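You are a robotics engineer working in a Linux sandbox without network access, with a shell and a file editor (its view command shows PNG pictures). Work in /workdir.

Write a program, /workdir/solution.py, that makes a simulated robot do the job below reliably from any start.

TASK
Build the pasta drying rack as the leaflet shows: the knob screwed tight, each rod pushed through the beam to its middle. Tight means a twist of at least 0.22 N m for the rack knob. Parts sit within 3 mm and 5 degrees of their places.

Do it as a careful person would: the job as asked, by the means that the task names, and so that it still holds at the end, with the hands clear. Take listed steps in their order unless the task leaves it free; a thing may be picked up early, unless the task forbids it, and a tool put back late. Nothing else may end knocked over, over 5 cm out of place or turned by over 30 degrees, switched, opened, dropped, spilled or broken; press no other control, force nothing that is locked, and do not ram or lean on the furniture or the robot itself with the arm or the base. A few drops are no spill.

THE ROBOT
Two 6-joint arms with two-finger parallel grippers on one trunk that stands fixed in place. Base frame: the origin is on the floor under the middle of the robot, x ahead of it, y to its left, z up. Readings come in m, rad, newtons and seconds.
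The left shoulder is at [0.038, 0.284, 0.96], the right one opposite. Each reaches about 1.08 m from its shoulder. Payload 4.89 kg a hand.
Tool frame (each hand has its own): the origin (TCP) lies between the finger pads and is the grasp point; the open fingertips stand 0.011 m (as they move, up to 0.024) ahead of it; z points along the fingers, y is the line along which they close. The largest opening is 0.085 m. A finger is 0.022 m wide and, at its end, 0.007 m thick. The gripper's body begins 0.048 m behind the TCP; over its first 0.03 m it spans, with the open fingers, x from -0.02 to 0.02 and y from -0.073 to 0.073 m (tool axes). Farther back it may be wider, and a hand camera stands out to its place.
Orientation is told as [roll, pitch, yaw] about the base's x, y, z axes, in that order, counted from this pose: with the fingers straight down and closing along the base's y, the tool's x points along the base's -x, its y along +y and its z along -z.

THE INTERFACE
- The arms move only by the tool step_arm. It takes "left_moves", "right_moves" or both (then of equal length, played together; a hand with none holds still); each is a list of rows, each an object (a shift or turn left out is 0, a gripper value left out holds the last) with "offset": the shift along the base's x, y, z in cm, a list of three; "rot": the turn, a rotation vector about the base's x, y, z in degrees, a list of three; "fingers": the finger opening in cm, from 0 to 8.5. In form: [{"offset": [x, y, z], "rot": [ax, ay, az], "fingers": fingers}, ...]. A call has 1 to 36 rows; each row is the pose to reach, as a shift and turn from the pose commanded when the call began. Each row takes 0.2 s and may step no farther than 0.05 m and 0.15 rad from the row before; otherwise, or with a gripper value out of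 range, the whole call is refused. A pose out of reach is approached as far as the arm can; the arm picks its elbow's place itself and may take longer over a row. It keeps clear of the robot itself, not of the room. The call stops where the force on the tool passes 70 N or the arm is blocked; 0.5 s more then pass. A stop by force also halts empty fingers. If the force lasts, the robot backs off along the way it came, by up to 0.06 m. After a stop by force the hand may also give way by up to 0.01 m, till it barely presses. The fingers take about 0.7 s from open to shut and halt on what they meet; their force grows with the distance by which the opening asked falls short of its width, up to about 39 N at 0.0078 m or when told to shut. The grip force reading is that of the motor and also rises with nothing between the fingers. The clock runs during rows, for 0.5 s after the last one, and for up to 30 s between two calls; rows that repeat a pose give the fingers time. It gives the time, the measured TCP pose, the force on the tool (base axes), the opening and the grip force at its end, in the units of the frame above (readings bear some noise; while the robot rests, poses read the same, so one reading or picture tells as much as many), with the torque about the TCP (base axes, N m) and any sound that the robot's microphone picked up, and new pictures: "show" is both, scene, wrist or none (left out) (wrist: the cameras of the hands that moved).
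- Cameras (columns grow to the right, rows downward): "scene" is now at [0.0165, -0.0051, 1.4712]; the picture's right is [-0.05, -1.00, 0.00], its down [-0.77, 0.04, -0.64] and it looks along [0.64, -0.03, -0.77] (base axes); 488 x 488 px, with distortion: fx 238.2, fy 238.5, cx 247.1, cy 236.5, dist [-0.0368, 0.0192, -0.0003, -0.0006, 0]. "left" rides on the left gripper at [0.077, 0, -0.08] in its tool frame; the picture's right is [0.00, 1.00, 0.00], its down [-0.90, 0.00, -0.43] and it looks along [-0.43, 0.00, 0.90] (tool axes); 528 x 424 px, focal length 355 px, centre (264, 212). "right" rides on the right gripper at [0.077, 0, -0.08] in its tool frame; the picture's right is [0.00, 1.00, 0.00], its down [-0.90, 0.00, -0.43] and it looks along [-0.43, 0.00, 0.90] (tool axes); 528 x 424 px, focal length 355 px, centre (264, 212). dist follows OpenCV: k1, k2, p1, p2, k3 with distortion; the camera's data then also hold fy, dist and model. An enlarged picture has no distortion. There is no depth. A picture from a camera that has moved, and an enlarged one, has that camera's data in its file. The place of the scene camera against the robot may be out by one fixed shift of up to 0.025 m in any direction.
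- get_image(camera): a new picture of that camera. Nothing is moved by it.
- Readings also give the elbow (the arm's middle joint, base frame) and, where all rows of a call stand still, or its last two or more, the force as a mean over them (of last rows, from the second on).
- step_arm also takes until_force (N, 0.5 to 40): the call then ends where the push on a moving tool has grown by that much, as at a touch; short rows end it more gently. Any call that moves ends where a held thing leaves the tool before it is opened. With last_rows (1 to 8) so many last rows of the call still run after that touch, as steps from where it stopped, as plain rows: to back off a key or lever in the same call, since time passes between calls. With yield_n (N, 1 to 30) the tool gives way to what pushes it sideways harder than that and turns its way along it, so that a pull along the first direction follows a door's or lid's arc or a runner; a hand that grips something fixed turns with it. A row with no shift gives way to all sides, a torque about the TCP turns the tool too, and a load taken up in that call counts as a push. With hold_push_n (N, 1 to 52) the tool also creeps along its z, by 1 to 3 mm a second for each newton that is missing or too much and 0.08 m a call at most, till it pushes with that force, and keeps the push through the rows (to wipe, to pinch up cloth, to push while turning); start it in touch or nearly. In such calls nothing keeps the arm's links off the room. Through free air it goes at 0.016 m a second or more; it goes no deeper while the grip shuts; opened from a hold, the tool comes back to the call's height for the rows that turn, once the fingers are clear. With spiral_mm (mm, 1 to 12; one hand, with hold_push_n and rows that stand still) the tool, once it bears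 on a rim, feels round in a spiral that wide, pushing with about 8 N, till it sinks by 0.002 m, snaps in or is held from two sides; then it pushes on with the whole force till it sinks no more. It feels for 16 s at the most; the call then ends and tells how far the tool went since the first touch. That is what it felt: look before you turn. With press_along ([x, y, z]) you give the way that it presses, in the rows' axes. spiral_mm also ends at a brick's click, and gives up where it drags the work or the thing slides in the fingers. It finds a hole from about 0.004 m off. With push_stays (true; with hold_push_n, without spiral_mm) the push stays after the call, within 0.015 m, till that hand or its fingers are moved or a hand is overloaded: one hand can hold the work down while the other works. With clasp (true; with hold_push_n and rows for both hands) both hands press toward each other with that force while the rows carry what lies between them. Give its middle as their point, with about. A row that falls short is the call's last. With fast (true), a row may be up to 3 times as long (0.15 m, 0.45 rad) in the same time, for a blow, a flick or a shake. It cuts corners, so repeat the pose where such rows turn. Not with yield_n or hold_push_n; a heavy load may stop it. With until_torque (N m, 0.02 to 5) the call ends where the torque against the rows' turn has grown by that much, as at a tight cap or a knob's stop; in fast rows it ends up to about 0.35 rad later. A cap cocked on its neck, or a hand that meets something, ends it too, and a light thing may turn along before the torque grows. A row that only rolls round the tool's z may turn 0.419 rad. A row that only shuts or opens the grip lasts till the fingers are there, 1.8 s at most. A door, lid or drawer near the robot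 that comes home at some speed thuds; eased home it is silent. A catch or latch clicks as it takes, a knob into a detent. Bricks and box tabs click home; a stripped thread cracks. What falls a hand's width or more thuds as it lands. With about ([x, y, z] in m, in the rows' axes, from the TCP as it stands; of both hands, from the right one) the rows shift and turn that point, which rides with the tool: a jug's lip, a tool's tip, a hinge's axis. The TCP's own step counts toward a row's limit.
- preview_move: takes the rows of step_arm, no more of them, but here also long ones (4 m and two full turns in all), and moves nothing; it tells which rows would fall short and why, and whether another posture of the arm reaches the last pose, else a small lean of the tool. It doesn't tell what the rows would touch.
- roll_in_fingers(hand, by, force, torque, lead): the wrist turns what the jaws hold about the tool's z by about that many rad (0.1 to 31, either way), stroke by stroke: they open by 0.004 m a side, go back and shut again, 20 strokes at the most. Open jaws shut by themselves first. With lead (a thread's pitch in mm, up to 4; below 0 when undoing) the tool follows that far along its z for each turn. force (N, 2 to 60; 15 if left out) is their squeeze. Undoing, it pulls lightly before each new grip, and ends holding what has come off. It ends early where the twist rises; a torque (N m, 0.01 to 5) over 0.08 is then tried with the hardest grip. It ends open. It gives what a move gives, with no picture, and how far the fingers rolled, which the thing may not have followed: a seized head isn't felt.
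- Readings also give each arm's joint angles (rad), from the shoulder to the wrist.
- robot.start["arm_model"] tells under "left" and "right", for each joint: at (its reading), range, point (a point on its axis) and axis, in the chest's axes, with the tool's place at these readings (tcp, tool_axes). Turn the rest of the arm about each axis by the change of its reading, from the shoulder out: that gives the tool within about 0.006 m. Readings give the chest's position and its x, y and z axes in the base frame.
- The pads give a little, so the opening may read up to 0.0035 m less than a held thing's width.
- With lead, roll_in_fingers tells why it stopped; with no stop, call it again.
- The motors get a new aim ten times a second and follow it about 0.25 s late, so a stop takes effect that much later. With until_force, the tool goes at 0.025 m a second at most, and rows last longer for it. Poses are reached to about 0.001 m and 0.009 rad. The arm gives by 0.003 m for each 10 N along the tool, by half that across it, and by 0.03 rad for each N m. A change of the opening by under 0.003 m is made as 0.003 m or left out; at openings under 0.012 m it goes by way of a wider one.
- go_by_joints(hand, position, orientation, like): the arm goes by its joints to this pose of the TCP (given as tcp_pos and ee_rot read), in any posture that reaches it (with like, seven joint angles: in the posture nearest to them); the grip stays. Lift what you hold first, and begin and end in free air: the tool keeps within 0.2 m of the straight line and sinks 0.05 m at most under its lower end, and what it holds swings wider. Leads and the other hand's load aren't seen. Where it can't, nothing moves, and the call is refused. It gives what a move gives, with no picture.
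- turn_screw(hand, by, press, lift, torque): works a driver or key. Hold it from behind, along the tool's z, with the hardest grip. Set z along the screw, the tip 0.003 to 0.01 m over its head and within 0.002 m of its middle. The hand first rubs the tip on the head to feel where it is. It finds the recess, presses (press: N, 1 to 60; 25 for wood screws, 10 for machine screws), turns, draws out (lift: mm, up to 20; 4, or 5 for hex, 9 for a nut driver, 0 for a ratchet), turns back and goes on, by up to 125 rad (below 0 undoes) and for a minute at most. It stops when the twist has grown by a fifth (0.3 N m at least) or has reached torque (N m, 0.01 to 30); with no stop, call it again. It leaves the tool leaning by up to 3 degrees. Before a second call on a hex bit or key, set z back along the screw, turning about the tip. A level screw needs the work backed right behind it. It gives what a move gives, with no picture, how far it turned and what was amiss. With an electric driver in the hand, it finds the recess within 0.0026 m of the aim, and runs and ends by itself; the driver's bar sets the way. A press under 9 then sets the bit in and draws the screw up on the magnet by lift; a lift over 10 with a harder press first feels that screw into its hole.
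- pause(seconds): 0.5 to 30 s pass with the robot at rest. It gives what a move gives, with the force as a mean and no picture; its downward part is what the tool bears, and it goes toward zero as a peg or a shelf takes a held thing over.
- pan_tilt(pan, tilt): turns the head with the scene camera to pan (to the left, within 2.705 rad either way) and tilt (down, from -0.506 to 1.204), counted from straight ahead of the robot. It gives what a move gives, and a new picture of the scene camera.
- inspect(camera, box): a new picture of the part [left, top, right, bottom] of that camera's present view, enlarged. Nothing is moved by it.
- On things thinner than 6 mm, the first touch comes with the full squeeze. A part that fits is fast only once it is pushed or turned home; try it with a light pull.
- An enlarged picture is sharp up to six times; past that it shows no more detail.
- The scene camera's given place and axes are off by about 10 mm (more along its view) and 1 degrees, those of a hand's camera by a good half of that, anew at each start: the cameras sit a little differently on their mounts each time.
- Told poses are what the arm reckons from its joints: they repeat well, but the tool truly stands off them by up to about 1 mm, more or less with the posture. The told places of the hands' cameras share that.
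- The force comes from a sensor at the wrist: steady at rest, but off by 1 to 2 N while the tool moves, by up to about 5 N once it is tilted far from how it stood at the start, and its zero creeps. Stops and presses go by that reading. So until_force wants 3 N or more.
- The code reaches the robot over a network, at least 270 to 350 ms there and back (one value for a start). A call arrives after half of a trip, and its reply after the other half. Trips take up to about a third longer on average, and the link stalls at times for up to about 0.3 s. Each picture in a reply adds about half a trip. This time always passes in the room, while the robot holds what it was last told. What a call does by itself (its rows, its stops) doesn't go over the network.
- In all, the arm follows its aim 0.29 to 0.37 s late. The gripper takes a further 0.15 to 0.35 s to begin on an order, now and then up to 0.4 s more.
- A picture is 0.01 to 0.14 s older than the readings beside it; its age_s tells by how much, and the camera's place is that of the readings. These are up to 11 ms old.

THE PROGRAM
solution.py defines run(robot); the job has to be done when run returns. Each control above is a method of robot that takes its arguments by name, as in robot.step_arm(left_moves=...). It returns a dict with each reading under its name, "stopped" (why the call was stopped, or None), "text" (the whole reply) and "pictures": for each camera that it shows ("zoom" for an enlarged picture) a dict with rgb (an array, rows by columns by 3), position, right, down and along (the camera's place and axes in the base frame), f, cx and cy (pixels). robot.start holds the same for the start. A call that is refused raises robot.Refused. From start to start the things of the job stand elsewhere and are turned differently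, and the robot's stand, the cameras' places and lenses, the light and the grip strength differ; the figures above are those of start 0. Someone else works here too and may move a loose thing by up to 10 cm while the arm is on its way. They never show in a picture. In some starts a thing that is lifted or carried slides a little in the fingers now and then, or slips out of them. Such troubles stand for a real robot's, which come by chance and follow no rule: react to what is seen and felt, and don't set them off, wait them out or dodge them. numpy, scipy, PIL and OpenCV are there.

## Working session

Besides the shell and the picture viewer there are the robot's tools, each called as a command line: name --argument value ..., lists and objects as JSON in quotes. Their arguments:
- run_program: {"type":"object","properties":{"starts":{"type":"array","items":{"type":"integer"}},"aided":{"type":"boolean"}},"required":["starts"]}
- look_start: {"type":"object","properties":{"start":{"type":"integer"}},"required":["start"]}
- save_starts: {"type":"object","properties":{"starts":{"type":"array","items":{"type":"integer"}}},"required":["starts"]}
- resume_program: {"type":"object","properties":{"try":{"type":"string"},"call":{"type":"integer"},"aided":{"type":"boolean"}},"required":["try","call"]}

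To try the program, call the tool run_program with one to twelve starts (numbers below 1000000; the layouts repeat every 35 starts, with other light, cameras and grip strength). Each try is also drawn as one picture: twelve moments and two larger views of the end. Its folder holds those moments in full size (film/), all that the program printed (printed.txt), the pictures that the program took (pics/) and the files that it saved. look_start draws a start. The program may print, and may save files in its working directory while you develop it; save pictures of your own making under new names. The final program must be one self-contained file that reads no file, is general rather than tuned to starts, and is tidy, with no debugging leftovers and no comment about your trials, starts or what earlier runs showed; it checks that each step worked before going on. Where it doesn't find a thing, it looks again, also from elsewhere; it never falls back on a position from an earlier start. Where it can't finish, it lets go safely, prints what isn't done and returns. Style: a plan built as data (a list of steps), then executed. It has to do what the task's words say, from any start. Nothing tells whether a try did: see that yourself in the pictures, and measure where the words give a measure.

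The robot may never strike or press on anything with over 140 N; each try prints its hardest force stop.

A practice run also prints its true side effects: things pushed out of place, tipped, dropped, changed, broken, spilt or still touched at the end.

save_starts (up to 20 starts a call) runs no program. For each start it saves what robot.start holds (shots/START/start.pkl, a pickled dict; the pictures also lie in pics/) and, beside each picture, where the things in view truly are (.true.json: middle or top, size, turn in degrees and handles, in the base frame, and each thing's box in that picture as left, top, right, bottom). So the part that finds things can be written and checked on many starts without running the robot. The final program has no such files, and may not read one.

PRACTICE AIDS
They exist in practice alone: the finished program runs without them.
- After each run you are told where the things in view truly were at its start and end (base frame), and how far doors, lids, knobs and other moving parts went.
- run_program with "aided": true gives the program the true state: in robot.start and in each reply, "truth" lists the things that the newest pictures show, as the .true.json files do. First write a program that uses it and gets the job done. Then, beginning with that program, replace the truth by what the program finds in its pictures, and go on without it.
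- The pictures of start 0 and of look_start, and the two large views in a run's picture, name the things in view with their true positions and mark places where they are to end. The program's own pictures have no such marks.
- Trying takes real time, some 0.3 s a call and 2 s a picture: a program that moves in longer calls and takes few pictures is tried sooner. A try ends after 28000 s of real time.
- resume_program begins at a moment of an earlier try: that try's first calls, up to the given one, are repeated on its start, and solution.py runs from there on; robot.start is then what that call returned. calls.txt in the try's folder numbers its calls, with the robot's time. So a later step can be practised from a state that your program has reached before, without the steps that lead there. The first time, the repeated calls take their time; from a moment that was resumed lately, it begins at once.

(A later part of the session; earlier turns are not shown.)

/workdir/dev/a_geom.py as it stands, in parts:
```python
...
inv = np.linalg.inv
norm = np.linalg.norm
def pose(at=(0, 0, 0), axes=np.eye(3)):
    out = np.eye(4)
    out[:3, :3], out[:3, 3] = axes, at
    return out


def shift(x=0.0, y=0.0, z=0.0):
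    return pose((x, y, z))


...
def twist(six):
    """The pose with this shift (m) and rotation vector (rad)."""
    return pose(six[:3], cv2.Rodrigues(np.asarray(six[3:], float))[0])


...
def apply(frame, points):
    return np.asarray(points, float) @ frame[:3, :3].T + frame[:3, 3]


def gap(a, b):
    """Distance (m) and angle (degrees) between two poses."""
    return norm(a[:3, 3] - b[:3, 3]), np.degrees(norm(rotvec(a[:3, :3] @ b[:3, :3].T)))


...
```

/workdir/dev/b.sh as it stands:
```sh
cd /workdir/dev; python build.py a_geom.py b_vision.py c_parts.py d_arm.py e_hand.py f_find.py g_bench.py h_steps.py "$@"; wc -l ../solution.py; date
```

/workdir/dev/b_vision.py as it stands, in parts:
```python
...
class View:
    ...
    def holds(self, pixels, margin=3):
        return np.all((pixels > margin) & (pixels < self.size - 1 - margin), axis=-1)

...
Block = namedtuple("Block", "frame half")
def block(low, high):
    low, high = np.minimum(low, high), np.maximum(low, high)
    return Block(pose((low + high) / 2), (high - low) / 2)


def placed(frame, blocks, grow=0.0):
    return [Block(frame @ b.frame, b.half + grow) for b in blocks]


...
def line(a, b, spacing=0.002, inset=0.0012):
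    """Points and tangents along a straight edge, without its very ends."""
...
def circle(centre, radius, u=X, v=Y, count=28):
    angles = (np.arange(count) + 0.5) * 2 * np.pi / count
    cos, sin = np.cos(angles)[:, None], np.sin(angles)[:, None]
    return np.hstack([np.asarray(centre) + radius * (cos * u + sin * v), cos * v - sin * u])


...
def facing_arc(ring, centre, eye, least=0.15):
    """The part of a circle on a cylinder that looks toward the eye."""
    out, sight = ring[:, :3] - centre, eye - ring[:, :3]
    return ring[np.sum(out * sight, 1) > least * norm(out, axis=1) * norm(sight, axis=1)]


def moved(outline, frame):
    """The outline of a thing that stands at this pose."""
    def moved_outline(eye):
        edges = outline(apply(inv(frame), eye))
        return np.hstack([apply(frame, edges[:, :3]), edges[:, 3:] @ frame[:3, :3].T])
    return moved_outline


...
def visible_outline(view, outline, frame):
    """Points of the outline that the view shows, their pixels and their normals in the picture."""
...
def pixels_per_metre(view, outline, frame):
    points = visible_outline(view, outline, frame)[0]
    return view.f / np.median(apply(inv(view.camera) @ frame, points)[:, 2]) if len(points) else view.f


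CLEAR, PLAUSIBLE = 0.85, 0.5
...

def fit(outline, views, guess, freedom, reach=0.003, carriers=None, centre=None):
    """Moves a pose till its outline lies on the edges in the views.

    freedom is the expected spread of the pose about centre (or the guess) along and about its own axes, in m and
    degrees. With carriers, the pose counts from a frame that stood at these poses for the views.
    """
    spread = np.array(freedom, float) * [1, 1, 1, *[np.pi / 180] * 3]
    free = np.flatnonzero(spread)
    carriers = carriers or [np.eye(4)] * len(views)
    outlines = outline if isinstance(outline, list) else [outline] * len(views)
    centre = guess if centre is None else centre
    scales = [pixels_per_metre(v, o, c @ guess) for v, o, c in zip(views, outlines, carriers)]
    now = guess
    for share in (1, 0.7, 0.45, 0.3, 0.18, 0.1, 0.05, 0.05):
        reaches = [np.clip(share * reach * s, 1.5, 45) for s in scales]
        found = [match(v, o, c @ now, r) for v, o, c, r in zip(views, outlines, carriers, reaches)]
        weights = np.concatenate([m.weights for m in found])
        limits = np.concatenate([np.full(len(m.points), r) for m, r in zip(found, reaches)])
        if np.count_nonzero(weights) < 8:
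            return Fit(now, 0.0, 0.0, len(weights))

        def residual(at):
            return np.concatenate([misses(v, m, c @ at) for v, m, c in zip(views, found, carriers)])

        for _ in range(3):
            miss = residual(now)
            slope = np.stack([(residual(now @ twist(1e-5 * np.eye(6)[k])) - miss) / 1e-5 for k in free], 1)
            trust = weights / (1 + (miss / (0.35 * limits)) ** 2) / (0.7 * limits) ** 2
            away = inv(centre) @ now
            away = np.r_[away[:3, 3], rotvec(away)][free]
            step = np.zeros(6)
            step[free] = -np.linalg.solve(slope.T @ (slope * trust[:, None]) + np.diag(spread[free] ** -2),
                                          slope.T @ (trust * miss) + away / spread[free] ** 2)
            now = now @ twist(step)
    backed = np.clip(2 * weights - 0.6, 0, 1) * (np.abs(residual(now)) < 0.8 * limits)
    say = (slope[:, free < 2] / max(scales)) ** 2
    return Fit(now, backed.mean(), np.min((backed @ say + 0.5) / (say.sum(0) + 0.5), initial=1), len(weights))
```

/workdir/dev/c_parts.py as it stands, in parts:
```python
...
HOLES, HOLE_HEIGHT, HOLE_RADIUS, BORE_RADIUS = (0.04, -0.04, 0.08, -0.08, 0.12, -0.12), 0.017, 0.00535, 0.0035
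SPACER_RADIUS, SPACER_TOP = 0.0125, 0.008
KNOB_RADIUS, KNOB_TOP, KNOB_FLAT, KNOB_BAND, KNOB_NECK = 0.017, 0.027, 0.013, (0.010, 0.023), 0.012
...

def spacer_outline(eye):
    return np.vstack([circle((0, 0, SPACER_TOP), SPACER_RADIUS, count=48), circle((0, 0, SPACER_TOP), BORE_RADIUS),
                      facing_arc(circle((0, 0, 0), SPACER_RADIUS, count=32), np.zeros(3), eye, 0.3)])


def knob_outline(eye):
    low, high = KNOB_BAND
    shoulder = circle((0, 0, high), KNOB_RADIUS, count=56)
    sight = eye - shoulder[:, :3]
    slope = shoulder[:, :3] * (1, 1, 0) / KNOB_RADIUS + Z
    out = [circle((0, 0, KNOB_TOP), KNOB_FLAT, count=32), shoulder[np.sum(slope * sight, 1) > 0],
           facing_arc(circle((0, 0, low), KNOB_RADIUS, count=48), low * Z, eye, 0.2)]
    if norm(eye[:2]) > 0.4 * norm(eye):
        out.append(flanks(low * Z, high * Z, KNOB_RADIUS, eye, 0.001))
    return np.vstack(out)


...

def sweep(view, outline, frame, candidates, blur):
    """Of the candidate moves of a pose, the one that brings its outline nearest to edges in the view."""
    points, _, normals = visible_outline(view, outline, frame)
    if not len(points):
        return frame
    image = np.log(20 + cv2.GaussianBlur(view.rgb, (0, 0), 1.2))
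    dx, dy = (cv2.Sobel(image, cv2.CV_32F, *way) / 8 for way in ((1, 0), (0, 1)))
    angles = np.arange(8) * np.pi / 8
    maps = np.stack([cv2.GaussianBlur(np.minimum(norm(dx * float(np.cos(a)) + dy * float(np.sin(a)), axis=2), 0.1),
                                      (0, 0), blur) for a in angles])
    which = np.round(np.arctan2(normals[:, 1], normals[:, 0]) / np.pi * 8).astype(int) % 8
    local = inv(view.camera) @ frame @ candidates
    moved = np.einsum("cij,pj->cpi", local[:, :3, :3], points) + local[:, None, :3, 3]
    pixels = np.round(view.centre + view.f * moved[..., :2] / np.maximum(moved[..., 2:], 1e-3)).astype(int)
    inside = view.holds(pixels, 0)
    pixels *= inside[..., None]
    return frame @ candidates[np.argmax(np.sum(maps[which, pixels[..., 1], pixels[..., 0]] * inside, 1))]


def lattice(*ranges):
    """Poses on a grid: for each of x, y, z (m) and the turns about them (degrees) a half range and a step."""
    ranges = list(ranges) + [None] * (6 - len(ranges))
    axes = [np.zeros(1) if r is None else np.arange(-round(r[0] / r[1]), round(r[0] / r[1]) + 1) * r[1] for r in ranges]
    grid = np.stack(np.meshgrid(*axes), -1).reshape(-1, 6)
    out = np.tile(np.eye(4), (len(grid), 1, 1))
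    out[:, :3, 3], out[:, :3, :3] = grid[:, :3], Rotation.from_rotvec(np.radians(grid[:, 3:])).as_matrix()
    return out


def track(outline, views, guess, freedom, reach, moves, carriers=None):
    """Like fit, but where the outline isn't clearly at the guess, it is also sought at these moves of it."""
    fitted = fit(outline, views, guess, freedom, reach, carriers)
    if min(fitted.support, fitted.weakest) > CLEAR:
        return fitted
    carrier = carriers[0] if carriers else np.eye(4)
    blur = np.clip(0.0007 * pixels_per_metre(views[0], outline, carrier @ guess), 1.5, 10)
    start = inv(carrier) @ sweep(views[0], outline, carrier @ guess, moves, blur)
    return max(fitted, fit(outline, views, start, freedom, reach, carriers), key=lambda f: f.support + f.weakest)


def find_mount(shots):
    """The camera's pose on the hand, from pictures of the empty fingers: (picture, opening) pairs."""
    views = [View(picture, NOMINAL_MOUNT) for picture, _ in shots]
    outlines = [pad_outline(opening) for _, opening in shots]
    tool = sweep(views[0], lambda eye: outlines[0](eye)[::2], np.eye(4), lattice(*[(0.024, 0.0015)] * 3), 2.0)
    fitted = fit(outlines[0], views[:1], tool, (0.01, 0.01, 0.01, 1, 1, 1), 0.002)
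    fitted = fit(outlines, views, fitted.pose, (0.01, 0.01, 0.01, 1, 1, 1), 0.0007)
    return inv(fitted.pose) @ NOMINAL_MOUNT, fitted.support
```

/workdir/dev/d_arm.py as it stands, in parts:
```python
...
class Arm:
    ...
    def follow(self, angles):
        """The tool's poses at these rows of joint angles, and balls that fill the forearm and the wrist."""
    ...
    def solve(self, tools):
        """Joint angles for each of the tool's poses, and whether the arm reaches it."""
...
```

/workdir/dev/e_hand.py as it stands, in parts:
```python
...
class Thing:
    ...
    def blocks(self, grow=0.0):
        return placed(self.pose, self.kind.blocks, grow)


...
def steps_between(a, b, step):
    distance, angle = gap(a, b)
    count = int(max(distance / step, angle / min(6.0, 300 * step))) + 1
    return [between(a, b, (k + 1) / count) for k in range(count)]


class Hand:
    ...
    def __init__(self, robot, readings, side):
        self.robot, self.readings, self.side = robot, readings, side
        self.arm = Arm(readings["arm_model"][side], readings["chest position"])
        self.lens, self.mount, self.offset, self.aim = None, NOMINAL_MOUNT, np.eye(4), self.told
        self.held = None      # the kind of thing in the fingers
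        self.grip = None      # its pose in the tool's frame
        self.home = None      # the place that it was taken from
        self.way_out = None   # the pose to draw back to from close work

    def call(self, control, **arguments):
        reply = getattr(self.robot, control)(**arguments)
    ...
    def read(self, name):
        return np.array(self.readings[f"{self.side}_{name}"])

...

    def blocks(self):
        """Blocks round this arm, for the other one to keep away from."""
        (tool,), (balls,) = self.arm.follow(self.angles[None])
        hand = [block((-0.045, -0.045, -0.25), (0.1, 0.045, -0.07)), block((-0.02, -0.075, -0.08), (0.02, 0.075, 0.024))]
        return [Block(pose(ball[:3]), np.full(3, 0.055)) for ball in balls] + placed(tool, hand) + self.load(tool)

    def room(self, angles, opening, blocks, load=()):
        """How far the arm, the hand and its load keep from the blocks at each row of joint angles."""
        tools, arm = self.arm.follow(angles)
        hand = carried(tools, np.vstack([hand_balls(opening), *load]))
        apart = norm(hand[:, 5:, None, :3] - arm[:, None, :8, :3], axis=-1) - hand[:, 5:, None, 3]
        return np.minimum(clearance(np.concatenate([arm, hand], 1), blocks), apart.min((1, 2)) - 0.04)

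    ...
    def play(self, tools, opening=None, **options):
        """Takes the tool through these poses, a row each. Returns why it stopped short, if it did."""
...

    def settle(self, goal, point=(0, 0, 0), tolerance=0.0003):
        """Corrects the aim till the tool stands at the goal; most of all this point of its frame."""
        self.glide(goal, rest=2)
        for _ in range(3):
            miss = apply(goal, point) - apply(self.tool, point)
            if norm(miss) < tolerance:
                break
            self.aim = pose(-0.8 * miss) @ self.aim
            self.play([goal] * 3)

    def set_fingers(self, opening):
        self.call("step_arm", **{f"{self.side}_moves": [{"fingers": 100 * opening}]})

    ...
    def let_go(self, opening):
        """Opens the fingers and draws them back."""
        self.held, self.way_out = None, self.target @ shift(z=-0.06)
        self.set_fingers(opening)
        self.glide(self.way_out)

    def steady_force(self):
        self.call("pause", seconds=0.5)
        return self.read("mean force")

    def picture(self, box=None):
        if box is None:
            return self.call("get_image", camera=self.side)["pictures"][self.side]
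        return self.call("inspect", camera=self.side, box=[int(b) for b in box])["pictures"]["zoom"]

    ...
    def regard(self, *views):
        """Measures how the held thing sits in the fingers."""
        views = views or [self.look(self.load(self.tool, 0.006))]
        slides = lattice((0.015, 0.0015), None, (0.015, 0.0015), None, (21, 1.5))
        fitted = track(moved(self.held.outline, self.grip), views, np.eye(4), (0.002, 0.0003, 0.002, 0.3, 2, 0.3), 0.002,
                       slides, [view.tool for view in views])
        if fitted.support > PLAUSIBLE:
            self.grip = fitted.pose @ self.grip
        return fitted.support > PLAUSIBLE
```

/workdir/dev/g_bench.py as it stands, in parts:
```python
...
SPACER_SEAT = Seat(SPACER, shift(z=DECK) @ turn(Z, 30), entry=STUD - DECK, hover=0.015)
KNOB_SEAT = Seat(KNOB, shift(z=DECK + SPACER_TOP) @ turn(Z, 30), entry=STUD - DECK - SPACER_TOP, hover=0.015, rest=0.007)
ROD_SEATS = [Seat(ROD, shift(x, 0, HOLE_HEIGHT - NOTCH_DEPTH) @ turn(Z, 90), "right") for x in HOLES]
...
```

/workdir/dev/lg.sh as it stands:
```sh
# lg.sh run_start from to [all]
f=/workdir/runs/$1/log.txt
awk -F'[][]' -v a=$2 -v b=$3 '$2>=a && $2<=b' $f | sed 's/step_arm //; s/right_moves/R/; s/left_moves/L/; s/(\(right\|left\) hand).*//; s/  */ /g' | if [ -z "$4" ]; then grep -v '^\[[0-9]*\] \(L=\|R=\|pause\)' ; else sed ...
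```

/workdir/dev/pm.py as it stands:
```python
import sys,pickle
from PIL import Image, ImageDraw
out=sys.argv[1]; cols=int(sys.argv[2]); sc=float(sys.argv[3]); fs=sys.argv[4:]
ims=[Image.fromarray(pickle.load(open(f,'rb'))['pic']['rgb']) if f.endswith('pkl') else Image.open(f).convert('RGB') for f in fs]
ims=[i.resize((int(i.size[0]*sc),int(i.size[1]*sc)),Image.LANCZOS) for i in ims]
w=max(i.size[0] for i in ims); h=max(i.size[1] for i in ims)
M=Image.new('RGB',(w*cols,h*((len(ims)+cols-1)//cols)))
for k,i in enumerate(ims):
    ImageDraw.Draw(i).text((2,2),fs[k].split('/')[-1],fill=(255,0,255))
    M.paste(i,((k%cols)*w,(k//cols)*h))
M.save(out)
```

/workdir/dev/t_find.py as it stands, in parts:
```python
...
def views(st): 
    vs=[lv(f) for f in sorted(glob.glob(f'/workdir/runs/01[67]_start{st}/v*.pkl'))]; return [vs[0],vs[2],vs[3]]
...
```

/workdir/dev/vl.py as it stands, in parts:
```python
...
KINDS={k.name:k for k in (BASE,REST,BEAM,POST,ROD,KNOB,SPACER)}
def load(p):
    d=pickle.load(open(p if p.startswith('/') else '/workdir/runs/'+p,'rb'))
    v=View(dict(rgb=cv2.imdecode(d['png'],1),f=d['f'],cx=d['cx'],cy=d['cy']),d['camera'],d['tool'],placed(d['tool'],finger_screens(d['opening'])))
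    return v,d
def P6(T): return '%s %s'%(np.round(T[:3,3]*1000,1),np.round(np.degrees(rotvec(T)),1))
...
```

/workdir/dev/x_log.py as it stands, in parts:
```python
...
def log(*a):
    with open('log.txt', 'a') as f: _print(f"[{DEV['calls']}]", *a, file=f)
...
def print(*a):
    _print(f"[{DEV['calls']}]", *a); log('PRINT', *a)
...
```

```bash
cd /workdir/dev && export OMP_NUM_THREADS=1 OPENBLAS_NUM_THREADS=1 && cat > t_sp.py <<'EOF'
from vl import *
def mk(c,b,H,R):
    def o(eye):
        return np.vstack([circle((0,0,H),R-c,count=48),circle((0,0,H),b),
            facing_arc(circle((0,0,H-c),R,count=48),(H-c)*Z,eye,0.2),facing_arc(circle((0,0,c),R,count=48),c*Z,eye,0.3)])
    return o
vs=[load(p) for p in ('018_start0/v151.pkl','018_start0/v157.pkl')]+[load(p) for p in sorted(glob.glob('/workdir/runs/018_start*/v*.pkl')) if 'start0' not in p and 'start1/' not in p and pickle.load(open(p,'rb'))['held']=='spacer ring' and pickle.load(open(p,'rb'))['f']>1000][::2]
for v,d in vs:
    t=[t for t in d['truth'] if t['name']=='spacer ring'][0]
    print('true in tool',1000*apply(inv(v.tool),t['centre']),'grip centre',1000*apply(d['grip'],0.0045*Z))
for R in (0.0125,0.0123):
 for c in (0.0005,0.0006):
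    for b in (0.0042,0.0043):
      for H in (0.0085,0.009):
        fs=[fit(moved(mk(c,b,H,R),d['grip']),[v],np.eye(4),(0.002,0.0003,0.002,0.3,2,0.3),0.002,[v.tool]) for v,d in vs]
        print(R,c,b,H,*['%.2f'%f.support for f in fs],*[np.round(1000*apply(f.pose@d['grip'],H/2*Z),1)[::2] for f,(v,d) in zip(fs,vs)][:3],P6(fs[0].pose)[-16:])
EOF
python t_sp.py
```

```text
true in tool [-0.1   -1.183 23.318] grip centre [ 0.148  0.    22.666]
true in tool [ 0.037 -0.371 23.121] grip centre [ 0.19  -0.009 21.793]
true in tool [-1.235 -0.81  25.426] grip centre [ 0.065  0.    25.236]
true in tool [-2.643  0.18  20.722] grip centre [-0.574 -0.018 20.269]
true in tool [-1.731 -0.34  20.303] grip centre [-0.276  0.    20.693]
0.0125 0.0005 0.0042 0.0085 0.79 0.75 0.70 0.83 0.83 [ 1.6 20.2] [ 1.8 20. ] [ 0.6 23.8] [-0.   1.3  0. ]
0.0125 0.0005 0.0042 0.009 0.85 0.80 0.87 0.84 0.85 [ 0.5 22.1] [ 0.5 22. ] [ 0.3 24.7] [-0.1  0.4  0. ]
0.0125 0.0005 0.0043 0.0085 0.82 0.83 0.76 0.81 0.87 [ 1.5 20.4] [ 1.6 20.2] [ 0.3 24.3] [-0.   1.2  0. ]
0.0125 0.0005 0.0043 0.009 0.96 0.97 0.90 0.89 0.95 [ 0.5 22. ] [ 0.5 22. ] [ 0.3 24.7] [-0.1  0.4  0. ]
0.0125 0.0006 0.0042 0.0085 0.72 0.76 0.61 0.79 0.83 [ 1.9 19.9] [ 2.  19.7] [ 0.9 23.4] [-0.   1.1  0. ]
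0.0125 0.0006 0.0042 0.009 0.87 0.88 0.76 0.87 0.88 [ 0.9 21.5] [ 1.  21.4] [ 0.6 24.2] [-0.1  0.4  0. ]
0.0125 0.0006 0.0043 0.0085 0.74 0.78 0.67 0.77 0.80 [ 1.2 20.8] [ 1.4 20.4] [ 0.5 24. ] [-0.1  0.6  0. ]
0.0125 0.0006 0.0043 0.009 0.92 0.94 0.82 0.88 0.93 [ 0.9 21.5] [ 0.9 21.4] [ 0.6 24.2] [-0.1  0.3  0. ]
0.0123 0.0005 0.0042 0.0085 0.87 0.86 0.74 0.82 0.81 [ 2.4 19.2] [ 2.3 19.3] [ 1.6 22.5] [-0.1  1.   0. ]
0.0123 0.0005 0.0042 0.009 0.93 0.96 0.88 0.84 0.91 [ 1.4 20.8] [ 1.4 20.8] [ 1.  23.7] [-0.1  0.1  0. ]
0.0123 0.0005 0.0043 0.0085 0.81 0.79 0.78 0.75 0.84 [ 1.8 20. ] [ 1.5 20.3] [ 1.2 23. ] [-0.1  0.5  0. ]
0.0123 0.0005 0.0043 0.009 0.96 0.95 0.90 0.88 0.95 [ 1.4 20.8] [ 1.3 20.9] [ 0.9 23.7] [-0.1  0.2  0. ]
0.0123 0.0006 0.0042 0.0085 0.73 0.81 0.65 0.75 0.84 [ 2.6 18.9] [ 2.5 19. ] [ 1.6 22.4] [-0.1  0.7  0. ]
0.0123 0.0006 0.0042 0.009 0.90 0.93 0.79 0.85 0.92 [ 1.7 20.4] [ 1.8 20.3] [ 1.4 23.1] [ 0.   0.1 -0. ]
0.0123 0.0006 0.0043 0.0085 0.73 0.75 0.66 0.74 0.80 [ 2.2 19.4] [ 2.2 19.4] [ 1.4 22.8] [-0.1  0.5  0. ]
0.0123 0.0006 0.0043 0.009 0.93 0.94 0.80 0.87 0.93 [ 1.6 20.5] [ 1.7 20.4] [ 1.3 23.1] [-0.   0.1  0. ]
```

```bash
cd /workdir/dev && export OMP_NUM_THREADS=1 OPENBLAS_NUM_THREADS=1 && python - <<'EOF'
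import re
p='c_parts.py'; s=open(p).read()
s=s.replace("SPACER_RADIUS, SPACER_TOP = 0.0125, 0.008","SPACER_RADIUS, SPACER_TOP, SPACER_CHAMFER, SPACER_MOUTH = 0.0125, 0.009, 0.0005, 0.0043")
a=s.index("def spacer_outline"); b=s.index("def knob_outline")
s=s[:a]+'''def spacer_outline(eye):
    faces = [circle(SPACER_TOP * Z, SPACER_RADIUS - SPACER_CHAMFER, count=48), circle(SPACER_TOP * Z, SPACER_MOUTH)]
    rims = [facing_arc(circle(z * Z, SPACER_RADIUS, count=48), z * Z, eye, 0.25)
            for z in (SPACER_CHAMFER, SPACER_TOP - SPACER_CHAMFER)]
    return np.vstack(faces + rims)


'''+s[b:]
a=s.index("def sweep"); b=s.index("def lattice")
s=s[:a]+'''def sweep(view, outline, frame, candidates, blur, count):
    """Of the candidate moves of a pose, so many unlike ones that bring its outline nearest to edges in the view."""
    points, _, normals = visible_outline(view, outline, frame)
    if not len(points):
        return []
    image = np.log(20 + cv2.GaussianBlur(view.rgb, (0, 0), 1.2))
    dx, dy = (cv2.Sobel(image, cv2.CV_32F, *way) / 8 for way in ((1, 0), (0, 1)))
    angles = np.arange(8) * np.pi / 8
    maps = np.stack([cv2.GaussianBlur(np.minimum(norm(dx * float(np.cos(a)) + dy * float(np.sin(a)), axis=2), 0.05),
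                                      (0, 0), blur) for a in angles])
    which = np.round(np.arctan2(normals[:, 1], normals[:, 0]) / np.pi * 8).astype(int) % 8
    local = inv(view.camera) @ frame @ candidates
    seen = np.einsum("cij,pj->cpi", local[:, :3, :3], points) + local[:, None, :3, 3]
    pixels = np.round(view.centre + view.f * seen[..., :2] / np.maximum(seen[..., 2:], 1e-3)).astype(int)
    inside = view.holds(pixels, 0)
    pixels *= inside[..., None]
    merits, chosen = np.sum(maps[which, pixels[..., 1], pixels[..., 0]] * inside, 1), []
    for _ in range(count):
        best = merits.argmax()
        chosen.append(frame @ candidates[best])
        merits[np.mean(np.abs(np.sum((pixels - pixels[best]) * normals, -1)), 1) < 1.5 * blur] = -1
    return chosen


'''+s[b:]
a=s.index("def track"); b=s.index("def find_mount")
s=s[:a]+'''def track(outline, views, guess, freedom, reach, moves, carriers=None):
    """Like fit, but where the outline isn't clearly at the guess, it is also sought at these moves of it."""
    def merit(fitted):
        return (fitted.support + fitted.weakest) * min(1, fitted.count / max(1, 0.85 * fits[0].count))

    fits = [fit(outline, views, guess, freedom, reach, carriers)]
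    if min(fits[0].support, fits[0].weakest) < CLEAR:
        carrier = carriers[0] if carriers else np.eye(4)
        blur = np.clip(0.0007 * pixels_per_metre(views[0], outline, carrier @ guess), 1.5, 10)
        starts = [inv(carrier) @ start for start in sweep(views[0], outline, carrier @ guess, moves, blur, 8)]
        fits += [fit(outline, views, start, freedom, reach, carriers) for start in starts]
        fits.append(fit(outline, views, max(fits, key=merit).pose, freedom, reach / 2, carriers))
    return max(fits, key=merit)


'''+s[b:]
s=s.replace("tool = sweep(views[0], lambda eye: outlines[0](eye)[::2], np.eye(4), lattice(*[(0.024, 0.0015)] * 3), 2.0)","(tool,) = sweep(views[0], lambda eye: outlines[0](eye)[::2], np.eye(4), lattice(*[(0.024, 0.0015)] * 3), 2.0, 1)")
open(p,'w').write(s)
p='g_bench.py'; s=open(p).read()
s=s.replace("hover=0.015, rest=0.007)","hover=0.015, rest=0.006)")
open(p,'w').write(s)
EOF
cat > t_slide.py <<'EOF'
from vl import *
rng=np.random.default_rng(1)
FR=(0.002,0.0003,0.002,0.3,2,0.3)
def reg(k,v,grip):
    return track(moved(k.outline,grip),[v],np.eye(4),FR,0.002,lattice((0.012,0.0015),None,(0.012,0.0015),None,(12,1.5)),[v.tool])
res={}
files=sorted(f for pat in sys.argv[2:] for f in glob.glob('/workdir/runs/'+pat+'/v*.pkl'))
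done={}
for p in files:
    d=pickle.load(open(p,'rb'))
    n=int(p[-7:-4])
    if not d['held'] or not glob.glob(os.path.dirname(p)+'/f%03d_*regard*'%n) or (sys.argv[1]!='all' and d['held'][:4]!=sys.argv[1][:4]): continue
    if d['held']=='rod' and d['f']>400: continue
    key=(os.path.dirname(p),d['held']); done[key]=done.get(key,0)+1
    if done[key]>3: continue
    v,d=load(p); k=KINDS[d['held']]
    t0=time.time(); f0=reg(k,v,d['grip']); g=f0.pose@d['grip']
    out=[]
    for i in range(4):
        e=twist([rng.uniform(-.006,.006),0,rng.uniform(-.006,.006),0,np.radians(rng.uniform(-6,6)),0])
        f=reg(k,v,inv(e)@g); err=inv(g)@f.pose@inv(e)@g
        dd,aa=gap(err,np.eye(4)); out.append('%.1f/%.1f(%.2f)'%(1000*dd,aa,f.support)+('!' if dd>0.001 or aa>1 else ''))
    print(p[14:],k.name[:4],'S%.2f W%.2f'%(f0.support,f0.weakest),P6(f0.pose) if gap(f0.pose,np.eye(4))[0]>0.002 else '',*out,'%.1fs'%(time.time()-t0),flush=True)
EOF
python t_slide.py all '018_start[017]'
```

```text
018_start0/v037.pkl beam S1.00 W1.00  0.1/0.1(1.00) 0.3/0.1(1.00) 0.2/0.1(1.00) 0.3/0.3(1.00) 0.5s
018_start0/v050.pkl post S1.00 W1.00  2.2/0.0(1.00)! 0.5/0.1(1.00) 3.7/0.0(1.00)! 2.6/0.1(1.00)! 0.1s
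018_start0/v063.pkl knob S0.94 W0.93  0.0/0.0(0.94) 0.0/0.0(0.94) 0.1/0.0(0.93) 0.0/0.0(0.95) 1.2s
018_start0/v075.pkl base S0.94 W0.92  0.0/0.0(0.94) 0.0/0.0(0.94) 0.1/0.1(0.94) 0.0/0.0(0.94) 1.0s
018_start0/v090.pkl post S0.98 W0.98  1.3/1.8(0.98)! 1.9/0.5(1.00)! 2.9/2.3(0.98)! 0.1/0.2(0.98) 0.4s
018_start0/v092.pkl post S1.00 W1.00  1.2/0.8(1.00)! 1.5/1.2(1.00)! 1.2/1.6(1.00)! 1.1/2.0(1.00)! 0.1s
018_start0/v114.pkl beam S0.99 W0.98  0.1/0.0(1.00) 0.1/0.1(1.00) 0.2/0.2(1.00) 0.3/0.2(0.98) 1.1s
018_start0/v120.pkl beam S1.00 W1.00  0.2/0.0(1.00) 0.0/0.0(1.00) 0.2/0.1(1.00) 0.2/0.2(1.00) 0.8s
018_start0/v151.pkl spac S0.97 W0.95  0.0/0.1(0.97) 0.0/0.1(0.97) 0.0/0.1(0.97) 0.1/0.1(0.97) 1.2s
018_start0/v157.pkl spac S0.97 W0.97  0.1/0.0(0.96) 0.1/0.0(0.97) 0.1/0.0(0.96) 0.1/0.0(0.97) 0.5s
018_start0/v169.pkl knob S0.90 W0.88  0.1/0.1(0.92) 0.0/0.0(0.92) 0.0/0.0(0.92) 0.0/0.0(0.92) 1.2s
018_start0/v175.pkl knob S0.90 W0.88  0.0/0.0(0.90) 0.1/0.1(0.91) 0.0/0.1(0.91) 0.0/0.0(0.91) 1.1s
018_start0/v212.pkl rod S0.93 W0.91  0.0/0.0(0.93) 0.0/0.0(0.93) 0.0/0.0(0.93) 0.0/0.0(0.93) 2.2s
018_start0/v238.pkl rod S0.89 W0.88  0.1/0.0(0.90) 0.0/0.0(0.90) 0.0/0.0(0.90) 0.1/0.0(0.91) 2.1s
018_start0/v254.pkl rod S0.91 W0.91  0.1/0.0(0.91) 0.0/0.0(0.91) 0.0/0.0(0.90) 0.1/0.0(0.91) 1.6s
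018_start1/v041.pkl beam S1.00 W1.00  0.2/0.2(1.00) 0.4/0.3(1.00) 0.1/0.1(1.00) 0.1/0.1(1.00) 0.7s
018_start1/v053.pkl post S0.99 W0.99  2.0/0.1(0.99)! 0.6/0.0(0.99) 4.5/0.0(0.99)! 1.3/0.1(0.98)! 0.1s
018_start1/v065.pkl knob S0.96 W0.93  0.0/0.0(0.96) 0.1/0.1(0.96) 0.1/0.0(0.96) 0.0/0.0(0.96) 0.8s
018_start1/v093.pkl base S0.89 W0.90  0.0/0.1(0.89) 0.1/0.0(0.89) 0.0/0.1(0.89) 0.1/0.0(0.88) 1.6s
018_start1/v110.pkl post S1.00 W1.00  0.3/0.4(1.00) 0.9/1.1(1.00)! 0.0/0.1(1.00) 2.5/2.3(1.00)! 0.8s
018_start1/v112.pkl post S0.98 W0.98  9.7/1.9(0.91)! 3.6/1.8(0.95)! 1.5/1.2(1.00)! 1.1/1.8(1.00)! 0.5s
018_start1/v127.pkl beam S0.99 W0.99  0.1/0.1(0.99) 0.0/0.0(0.99) 0.1/0.0(1.00) 0.3/0.3(0.99) 0.8s
018_start1/v133.pkl beam S0.97 W0.96  0.4/0.4(0.98) 0.4/0.3(0.98) 0.2/0.2(0.98) 0.3/0.3(0.98) 0.8s
018_start1/v149.pkl spac S0.94 W0.93 [ 0.1 -0.  -4.8] [ 0.  2. -0.] 0.1/0.1(0.94) 0.2/0.1(0.93) 0.2/0.1(0.93) 0.1/0.1(0.93) 1.3s
018_start1/v152.pkl spac S0.89 W0.89 [ 0.3 -0.  -5. ] [0. 2. 0.] 0.2/0.1(0.89) 0.1/0.1(0.89) 0.1/0.1(0.89) 0.0/0.0(0.89) 1.2s
018_start1/v158.pkl spac S0.97 W0.96  0.0/0.0(0.97) 0.0/0.0(0.97) 0.0/0.0(0.97) 0.0/0.0(0.97) 0.8s
018_start7/v040.pkl post S1.00 W1.00  2.2/0.0(1.00)! 4.8/0.0(0.99)! 3.3/0.0(1.00)! 4.1/0.0(1.00)! 0.6s
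018_start7/v052.pkl knob S0.96 W0.93  0.0/0.1(0.96) 0.0/0.1(0.96) 0.0/0.1(0.96) 0.0/0.1(0.96) 1.2s
018_start7/v064.pkl spac S0.88 W0.85  0.3/0.3(0.90) 0.1/0.1(0.87) 0.1/0.1(0.87) 0.1/0.1(0.87) 1.9s
018_start7/v077.pkl base S0.90 W0.90  0.1/0.0(0.89) 0.2/0.1(0.90) 0.1/0.1(0.91) 0.1/0.1(0.91) 2.5s
018_start7/v108.pkl post S0.98 W0.98  0.4/0.1(0.98) 0.3/0.3(0.98) 0.6/0.7(0.98) 0.3/0.2(0.98) 0.8s
018_start7/v110.pkl post S0.99 W0.99  0.0/0.1(1.00) 2.4/1.9(0.97)! 1.1/0.8(0.96)! 1.2/1.1(1.00)! 0.8s
018_start7/v135.pkl beam S0.99 W0.99 [ 0.1 -0.   2.5] [ 0.   0.3 -0. ] 0.1/0.2(0.99) 0.2/0.3(0.98) 0.0/0.1(0.98) 0.0/0.0(0.99) 0.8s
018_start7/v141.pkl beam S0.97 W0.97  0.2/0.1(0.97) 0.4/0.3(0.97) 0.1/0.0(0.97) 0.0/0.0(0.97) 0.4s
018_start7/v147.pkl beam S0.90 W0.79 [-11.5  -0.    0.3] [-0.   0.3 -0. ] 6.8/0.2(0.94)! 0.1/0.1(0.90) 6.9/0.2(0.94)! 6.9/0.2(0.94)! 1.9s
018_start7/v157.pkl spac S0.95 W0.95  0.0/0.0(0.94) 0.0/0.0(0.95) 0.1/0.1(0.95) 0.1/0.1(0.95) 1.0s
018_start7/v163.pkl spac S0.95 W0.94  0.0/0.0(0.95) 0.2/0.1(0.94) 0.0/0.0(0.95) 0.1/0.1(0.95) 0.5s
018_start7/v178.pkl knob S0.86 W0.83  0.0/0.1(0.86) 0.0/0.1(0.86) 0.1/0.1(0.86) 0.0/0.1(0.85) 2.0s
018_start7/v184.pkl knob S0.90 W0.86  0.0/0.0(0.89) 0.1/0.0(0.88) 0.1/0.1(0.89) 0.0/0.0(0.90) 1.1s
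018_start7/v228.pkl rod S0.97 W0.94  0.0/0.0(0.97) 0.0/0.0(0.97) 0.0/0.0(0.97) 0.0/0.0(0.97) 2.3s
```

```bash
cd /workdir && python dev/pm.py pics/m.png 2 0.85 runs/018_start0/f092_013* runs/018_start0/f092_014* && sh dev/lg.sh 018_start0 92 105 all | grep -v TRUE; grep -h "let go post\|regard_post\|aim_at_socket" runs/018_start{1,7,10}/log.txt | cut -c1-130
```

```text
[92] fit f092_013_regard_post S 1.00 W 1.00 86 moved mm [-0.9 0.1 -1.1] deg [ 0. -0.4 -0.1] 
[92] fit f092_014_aim_at_socket_base S 0.94 W 0.93 160 moved mm [-0.3 -0.1 -0.4] deg [-0.1 -0. -0.1] at [0.7603 0.0599 0.7393] -45.1
[93] L=3 t 206.5 at [0.7505 0.0696 0.8718] F [-0.5 -1.3 0.6] o 0.0241 38.6 
[94] L=3 t 208.0 at [0.7504 0.0696 0.8718] F [-0.7 -1.5 0.6] o 0.0241 38.4 
[95] L=3 t 209.6 at [0.7506 0.0684 0.8713] F [-1.1 -0.9 0.4] o 0.0241 38.6 
[96] L=3 t 211.1 at [0.7518 0.0694 0.872 ] F [-0.7 -0.8 0.6] o 0.0241 38.5 
[97] L=13 until_force=5 t 212.9 at [0.7513 0.0689 0.8668] F [-0.5 -1.4 0.5] o 0.0241 39.5 stopped in row 4 
[98] L=3 t 214.4 at [0.7515 0.0688 0.8806] F [-0.1 -1.3 0.2] o 0.0241 38.6 
[99] L=4 t 216.2 at [0.7516 0.0688 0.8805] F [ 0. -1.5 0.1] o 0.0241 38.4 
[100] fit f100_015_regard_post S 1.00 W 1.00 86 moved mm [-0.2 0. -0.2] deg [-0. 0.2 0. ] 
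[100] fit f100_016_aim_at_socket_base S 0.98 W 0.96 178 moved mm [-1. 0.2 0.1] deg [-0. 0.1 0. ] at [0.7597 0.0607 0.7394] -45.1
[101] L=3 t 218.4 at [0.7506 0.0696 0.8712] F [-0.5 -0.8 0.7] o 0.0241 38.9 
[102] L=3 t 219.9 at [0.7508 0.0695 0.8717] F [-0.8 -1. 0.5] o 0.0241 39.2 
[103] L=3 t 221.5 at [0.7508 0.0695 0.8716] F [-0.7 -1.1 0.3] o 0.0241 39.6 
[104] L=13 until_force=5 t 225.1 at [0.7508 0.0694 0.8387] F [-0.7 -1.3 2.7] o 0.0241 39.2 stopped in row 13 
[104] let go post mm [ 0.2 0.2 -0.3] deg [ 0.1 -0.1 0.1]
[105] L=1 t 226.9 at [0.7508 0.0694 0.8387] F [-0.7 -0.8 2. ] o 0.0532 0.2 
[53]   fit f053_005_regard_post S 0.99 W 0.99 102 moved mm [ 0.   0.  -0.9] deg [-0.  -0.1  0.1] 
[110]   fit f110_013_regard_post S 1.00 W 1.00 86 moved mm [-0.2 -0.  -0.8] deg [ 0.  -0.1 -0.1] 
[112]   fit f112_014_regard_post S 0.98 W 0.98 86 moved mm [-0.3 -0.  -0.2] deg [-0.   0.2  0. ] 
[112]   fit f112_015_aim_at_socket_base S 0.97 W 0.96 176 moved mm [ 1.5 -1.5  0.1] deg [ 0.  -0.1 -0. ] at [0.8049 0.1034 0.739 ]
[117] let go post mm [ 0.6  0.3 -0.6] deg [-0.  -0.1 -0.1]
[40]   fit f040_003_regard_post S 1.00 W 1.00 137 moved mm [-0.1 -0.  -0.5] deg [-0.1  0.1 -0.3] 
[108]   fit f108_013_regard_post S 0.98 W 0.98 88 moved mm [ 0.7 -0.   0.2] deg [ 0.1  0.3 -0.1] 
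[110]   fit f110_014_regard_post S 0.99 W 0.99 88 moved mm [ 0.3  0.  -0.1] deg [-0.  -0.4 -0. ] 
[110]   fit f110_015_aim_at_socket_base S 0.94 W 0.91 149 moved mm [-0.   0.4  0.4] deg [-0.  -0.1 -0. ] at [0.8047 0.1073 0.7391]
[118]   fit f118_016_regard_post S 1.00 W 1.00 88 moved mm [-0.1  0.   0. ] deg [ 0.  0. -0.] 
[118]   fit f118_017_aim_at_socket_base S 0.93 W 0.93 149 moved mm [-0.5 -0.1  0.4] deg [-0. -0.  0.] at [0.8044 0.1076 0.7395] -5
[123] let go post mm [-0.1  0.2 -1. ] deg [-0.   0.  -0.5]
[50]   fit f050_005_regard_post S 0.98 W 0.99 117 moved mm [-0.  -0.  -0.2] deg [ 0.  -0.1  0.2] 
[105]   fit f105_013_regard_post S 0.99 W 0.99 88 moved mm [-0.3 -0.   1.1] deg [ 0.1 -0.4 -0.1] 
[107]   fit f107_014_regard_post S 0.99 W 0.99 88 moved mm [-0.2 -0.   0.3] deg [-0.   0.3  0. ] 
[107]   fit f107_015_aim_at_socket_base S 0.89 W 0.89 150 moved mm [-1.8 -1.1  0.4] deg [-0.1  0.   0.1] at [0.8038 0.1061 0.7394]
[115]   fit f115_016_regard_post S 0.99 W 0.98 86 moved mm [-0.2 -0.   0.2] deg [-0.   0.2  0. ] 
[115]   fit f115_017_aim_at_socket_base S 0.91 W 0.90 151 moved mm [-0.4 -0.1  0. ] deg [ 0. -0.  0.] at [0.8035 0.1064 0.7395] -5
[120] let go post mm [-0.9  0.4 -0.9] deg [ 0.1  0.  -0.2]
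```

View /workdir/pics/m.png

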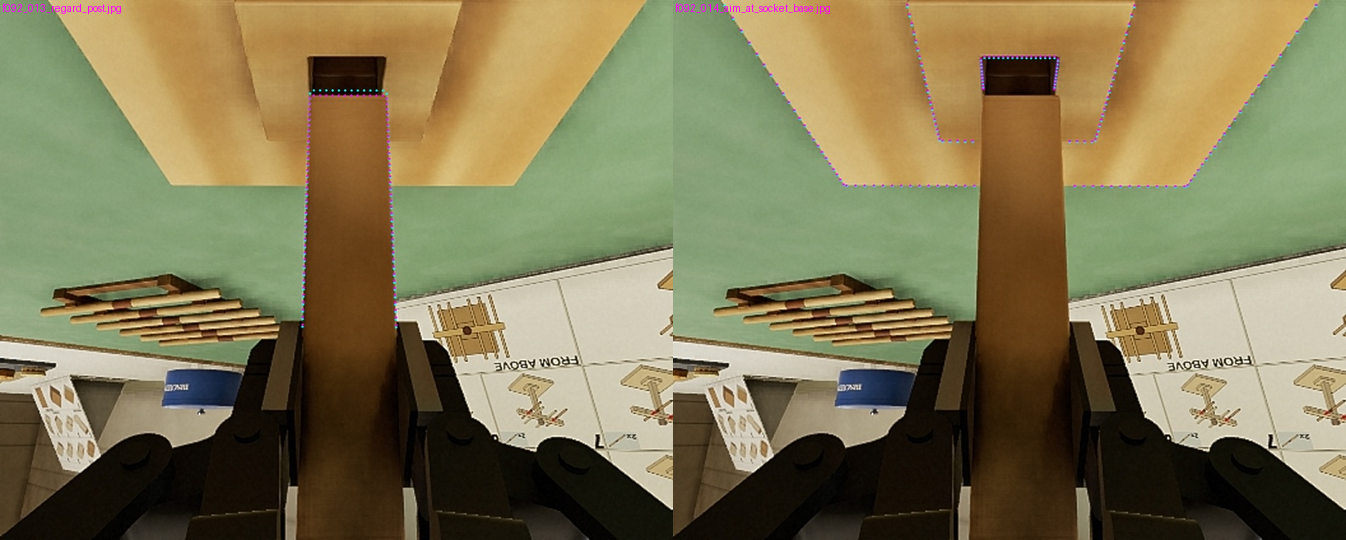

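```bash
cd /workdir/dev && export OMP_NUM_THREADS=1 OPENBLAS_NUM_THREADS=1 && cat > ed.py <<'EOF'
def sub(p,old,new):
    s=open('/workdir/dev/'+p).read()
    assert s.count(old)==1,(p,s.count(old),old)
    open('/workdir/dev/'+p,'w').write(s.replace(old,new))
def between(p,a,b,new):
    s=open('/workdir/dev/'+p).read()
    assert s.count(a)==1,(p,s.count(a),a)
    i=s.index(a); j=s.index(b,i+1) if b else len(s)
    open('/workdir/dev/'+p,'w').write(s[:i]+new+s[j:])
EOF
python - <<'EOF'
from ed import *
# a prior that gives way to clear evidence
sub('b_vision.py','''            step = np.zeros(6)
            step[free] = -np.linalg.solve(slope.T @ (slope * trust[:, None]) + np.diag(spread[free] ** -2),
                                          slope.T @ (trust * miss) + away / spread[free] ** 2)
''','''            pull = 1 / (spread[free] ** 2 + 4 * away ** 2)
            step = np.zeros(6)
            step[free] = -np.linalg.solve(slope.T @ (slope * trust[:, None]) + np.diag(pull),
                                          slope.T @ (trust * miss) + pull * away)
''')
sub('b_vision.py',"reach=0.003, carriers=None, centre=None):","reach=0.003, carriers=None):")
sub('b_vision.py',"    centre = guess if centre is None else centre\n","")
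sub('b_vision.py',"away = inv(centre) @ now","away = inv(guess) @ now")
sub('b_vision.py',"about centre (or the guess) along and about its own axes, in m and\n    degrees.","about the guess, along and about its own axes, in m and\n    degrees.")
sub('e_hand.py',"lattice((0.015, 0.0015), None, (0.015, 0.0015), None, (21, 1.5))","lattice((0.012, 0.0015), None, (0.012, 0.0015), None, (12, 1.5))")
sub('e_hand.py',"""        self.way_out = None   # the pose to draw back to from close work
""","""        self.way_out = None   # the pose to draw back to from close work
        self.steadying = False   # it holds the post of the rack
""")
between('e_hand.py',"    def blocks(self):\n        \"\"\"Blocks round this arm","    def room",'''    def blocks(self, angles):
        """Blocks round this arm, for the other one to keep away from."""
        (tool,), (balls,) = self.arm.follow(angles[None])
        hand = [block((-0.045, -0.045, -0.25), (0.1, 0.045, -0.07)), block((-0.02, -0.075, -0.08), (0.02, 0.075, 0.024))]
        return [Block(pose(ball[:3]), np.full(3, 0.055)) for ball in balls] + placed(tool, hand)

''')
between('e_hand.py',"    def settle","    def set_fingers",'''    def settle(self, goal, point, way):
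        """Comes up to the goal along this way, and again with a better aim till this point of the tool is on its line."""
        for _ in range(4):
            self.play(steps_between(self.target, pose(-0.007 * way) @ goal, 0.02) + [pose(-0.0035 * way) @ goal, goal, goal])
            miss = apply(goal, point) - apply(self.tool, point)
            miss -= (miss @ way) * way
            if not 0.0003 < norm(miss) < 0.005:
                break
            self.aim = pose(-0.9 * miss) @ self.aim

''')
sub('e_hand.py',"self.held, self.way_out = None, self.target @ shift(z=-0.06)","self.held, self.steadying, self.way_out = None, False, self.target @ shift(z=-0.06)")
between('e_hand.py',"    def steady_force","    def picture","")
EOF
grep -n "def settle" -A12 e_hand.py
```

```text
161:    def settle(self, goal, point, way):
162-        """Comes up to the goal along this way, and again with a better aim till this point of the tool is on its line."""
163-        for _ in range(4):
164-            self.play(steps_between(self.target, pose(-0.007 * way) @ goal, 0.02) + [pose(-0.0035 * way) @ goal, goal, goal])
165-            miss = apply(goal, point) - apply(self.tool, point)
166-            miss -= (miss @ way) * way
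167-            if not 0.0003 < norm(miss) < 0.005:
168-                break
169-            self.aim = pose(-0.9 * miss) @ self.aim
170-
171-    def set_fingers(self, opening):
172-        self.call("step_arm", **{f"{self.side}_moves": [{"fingers": 100 * opening}]})
173-
```

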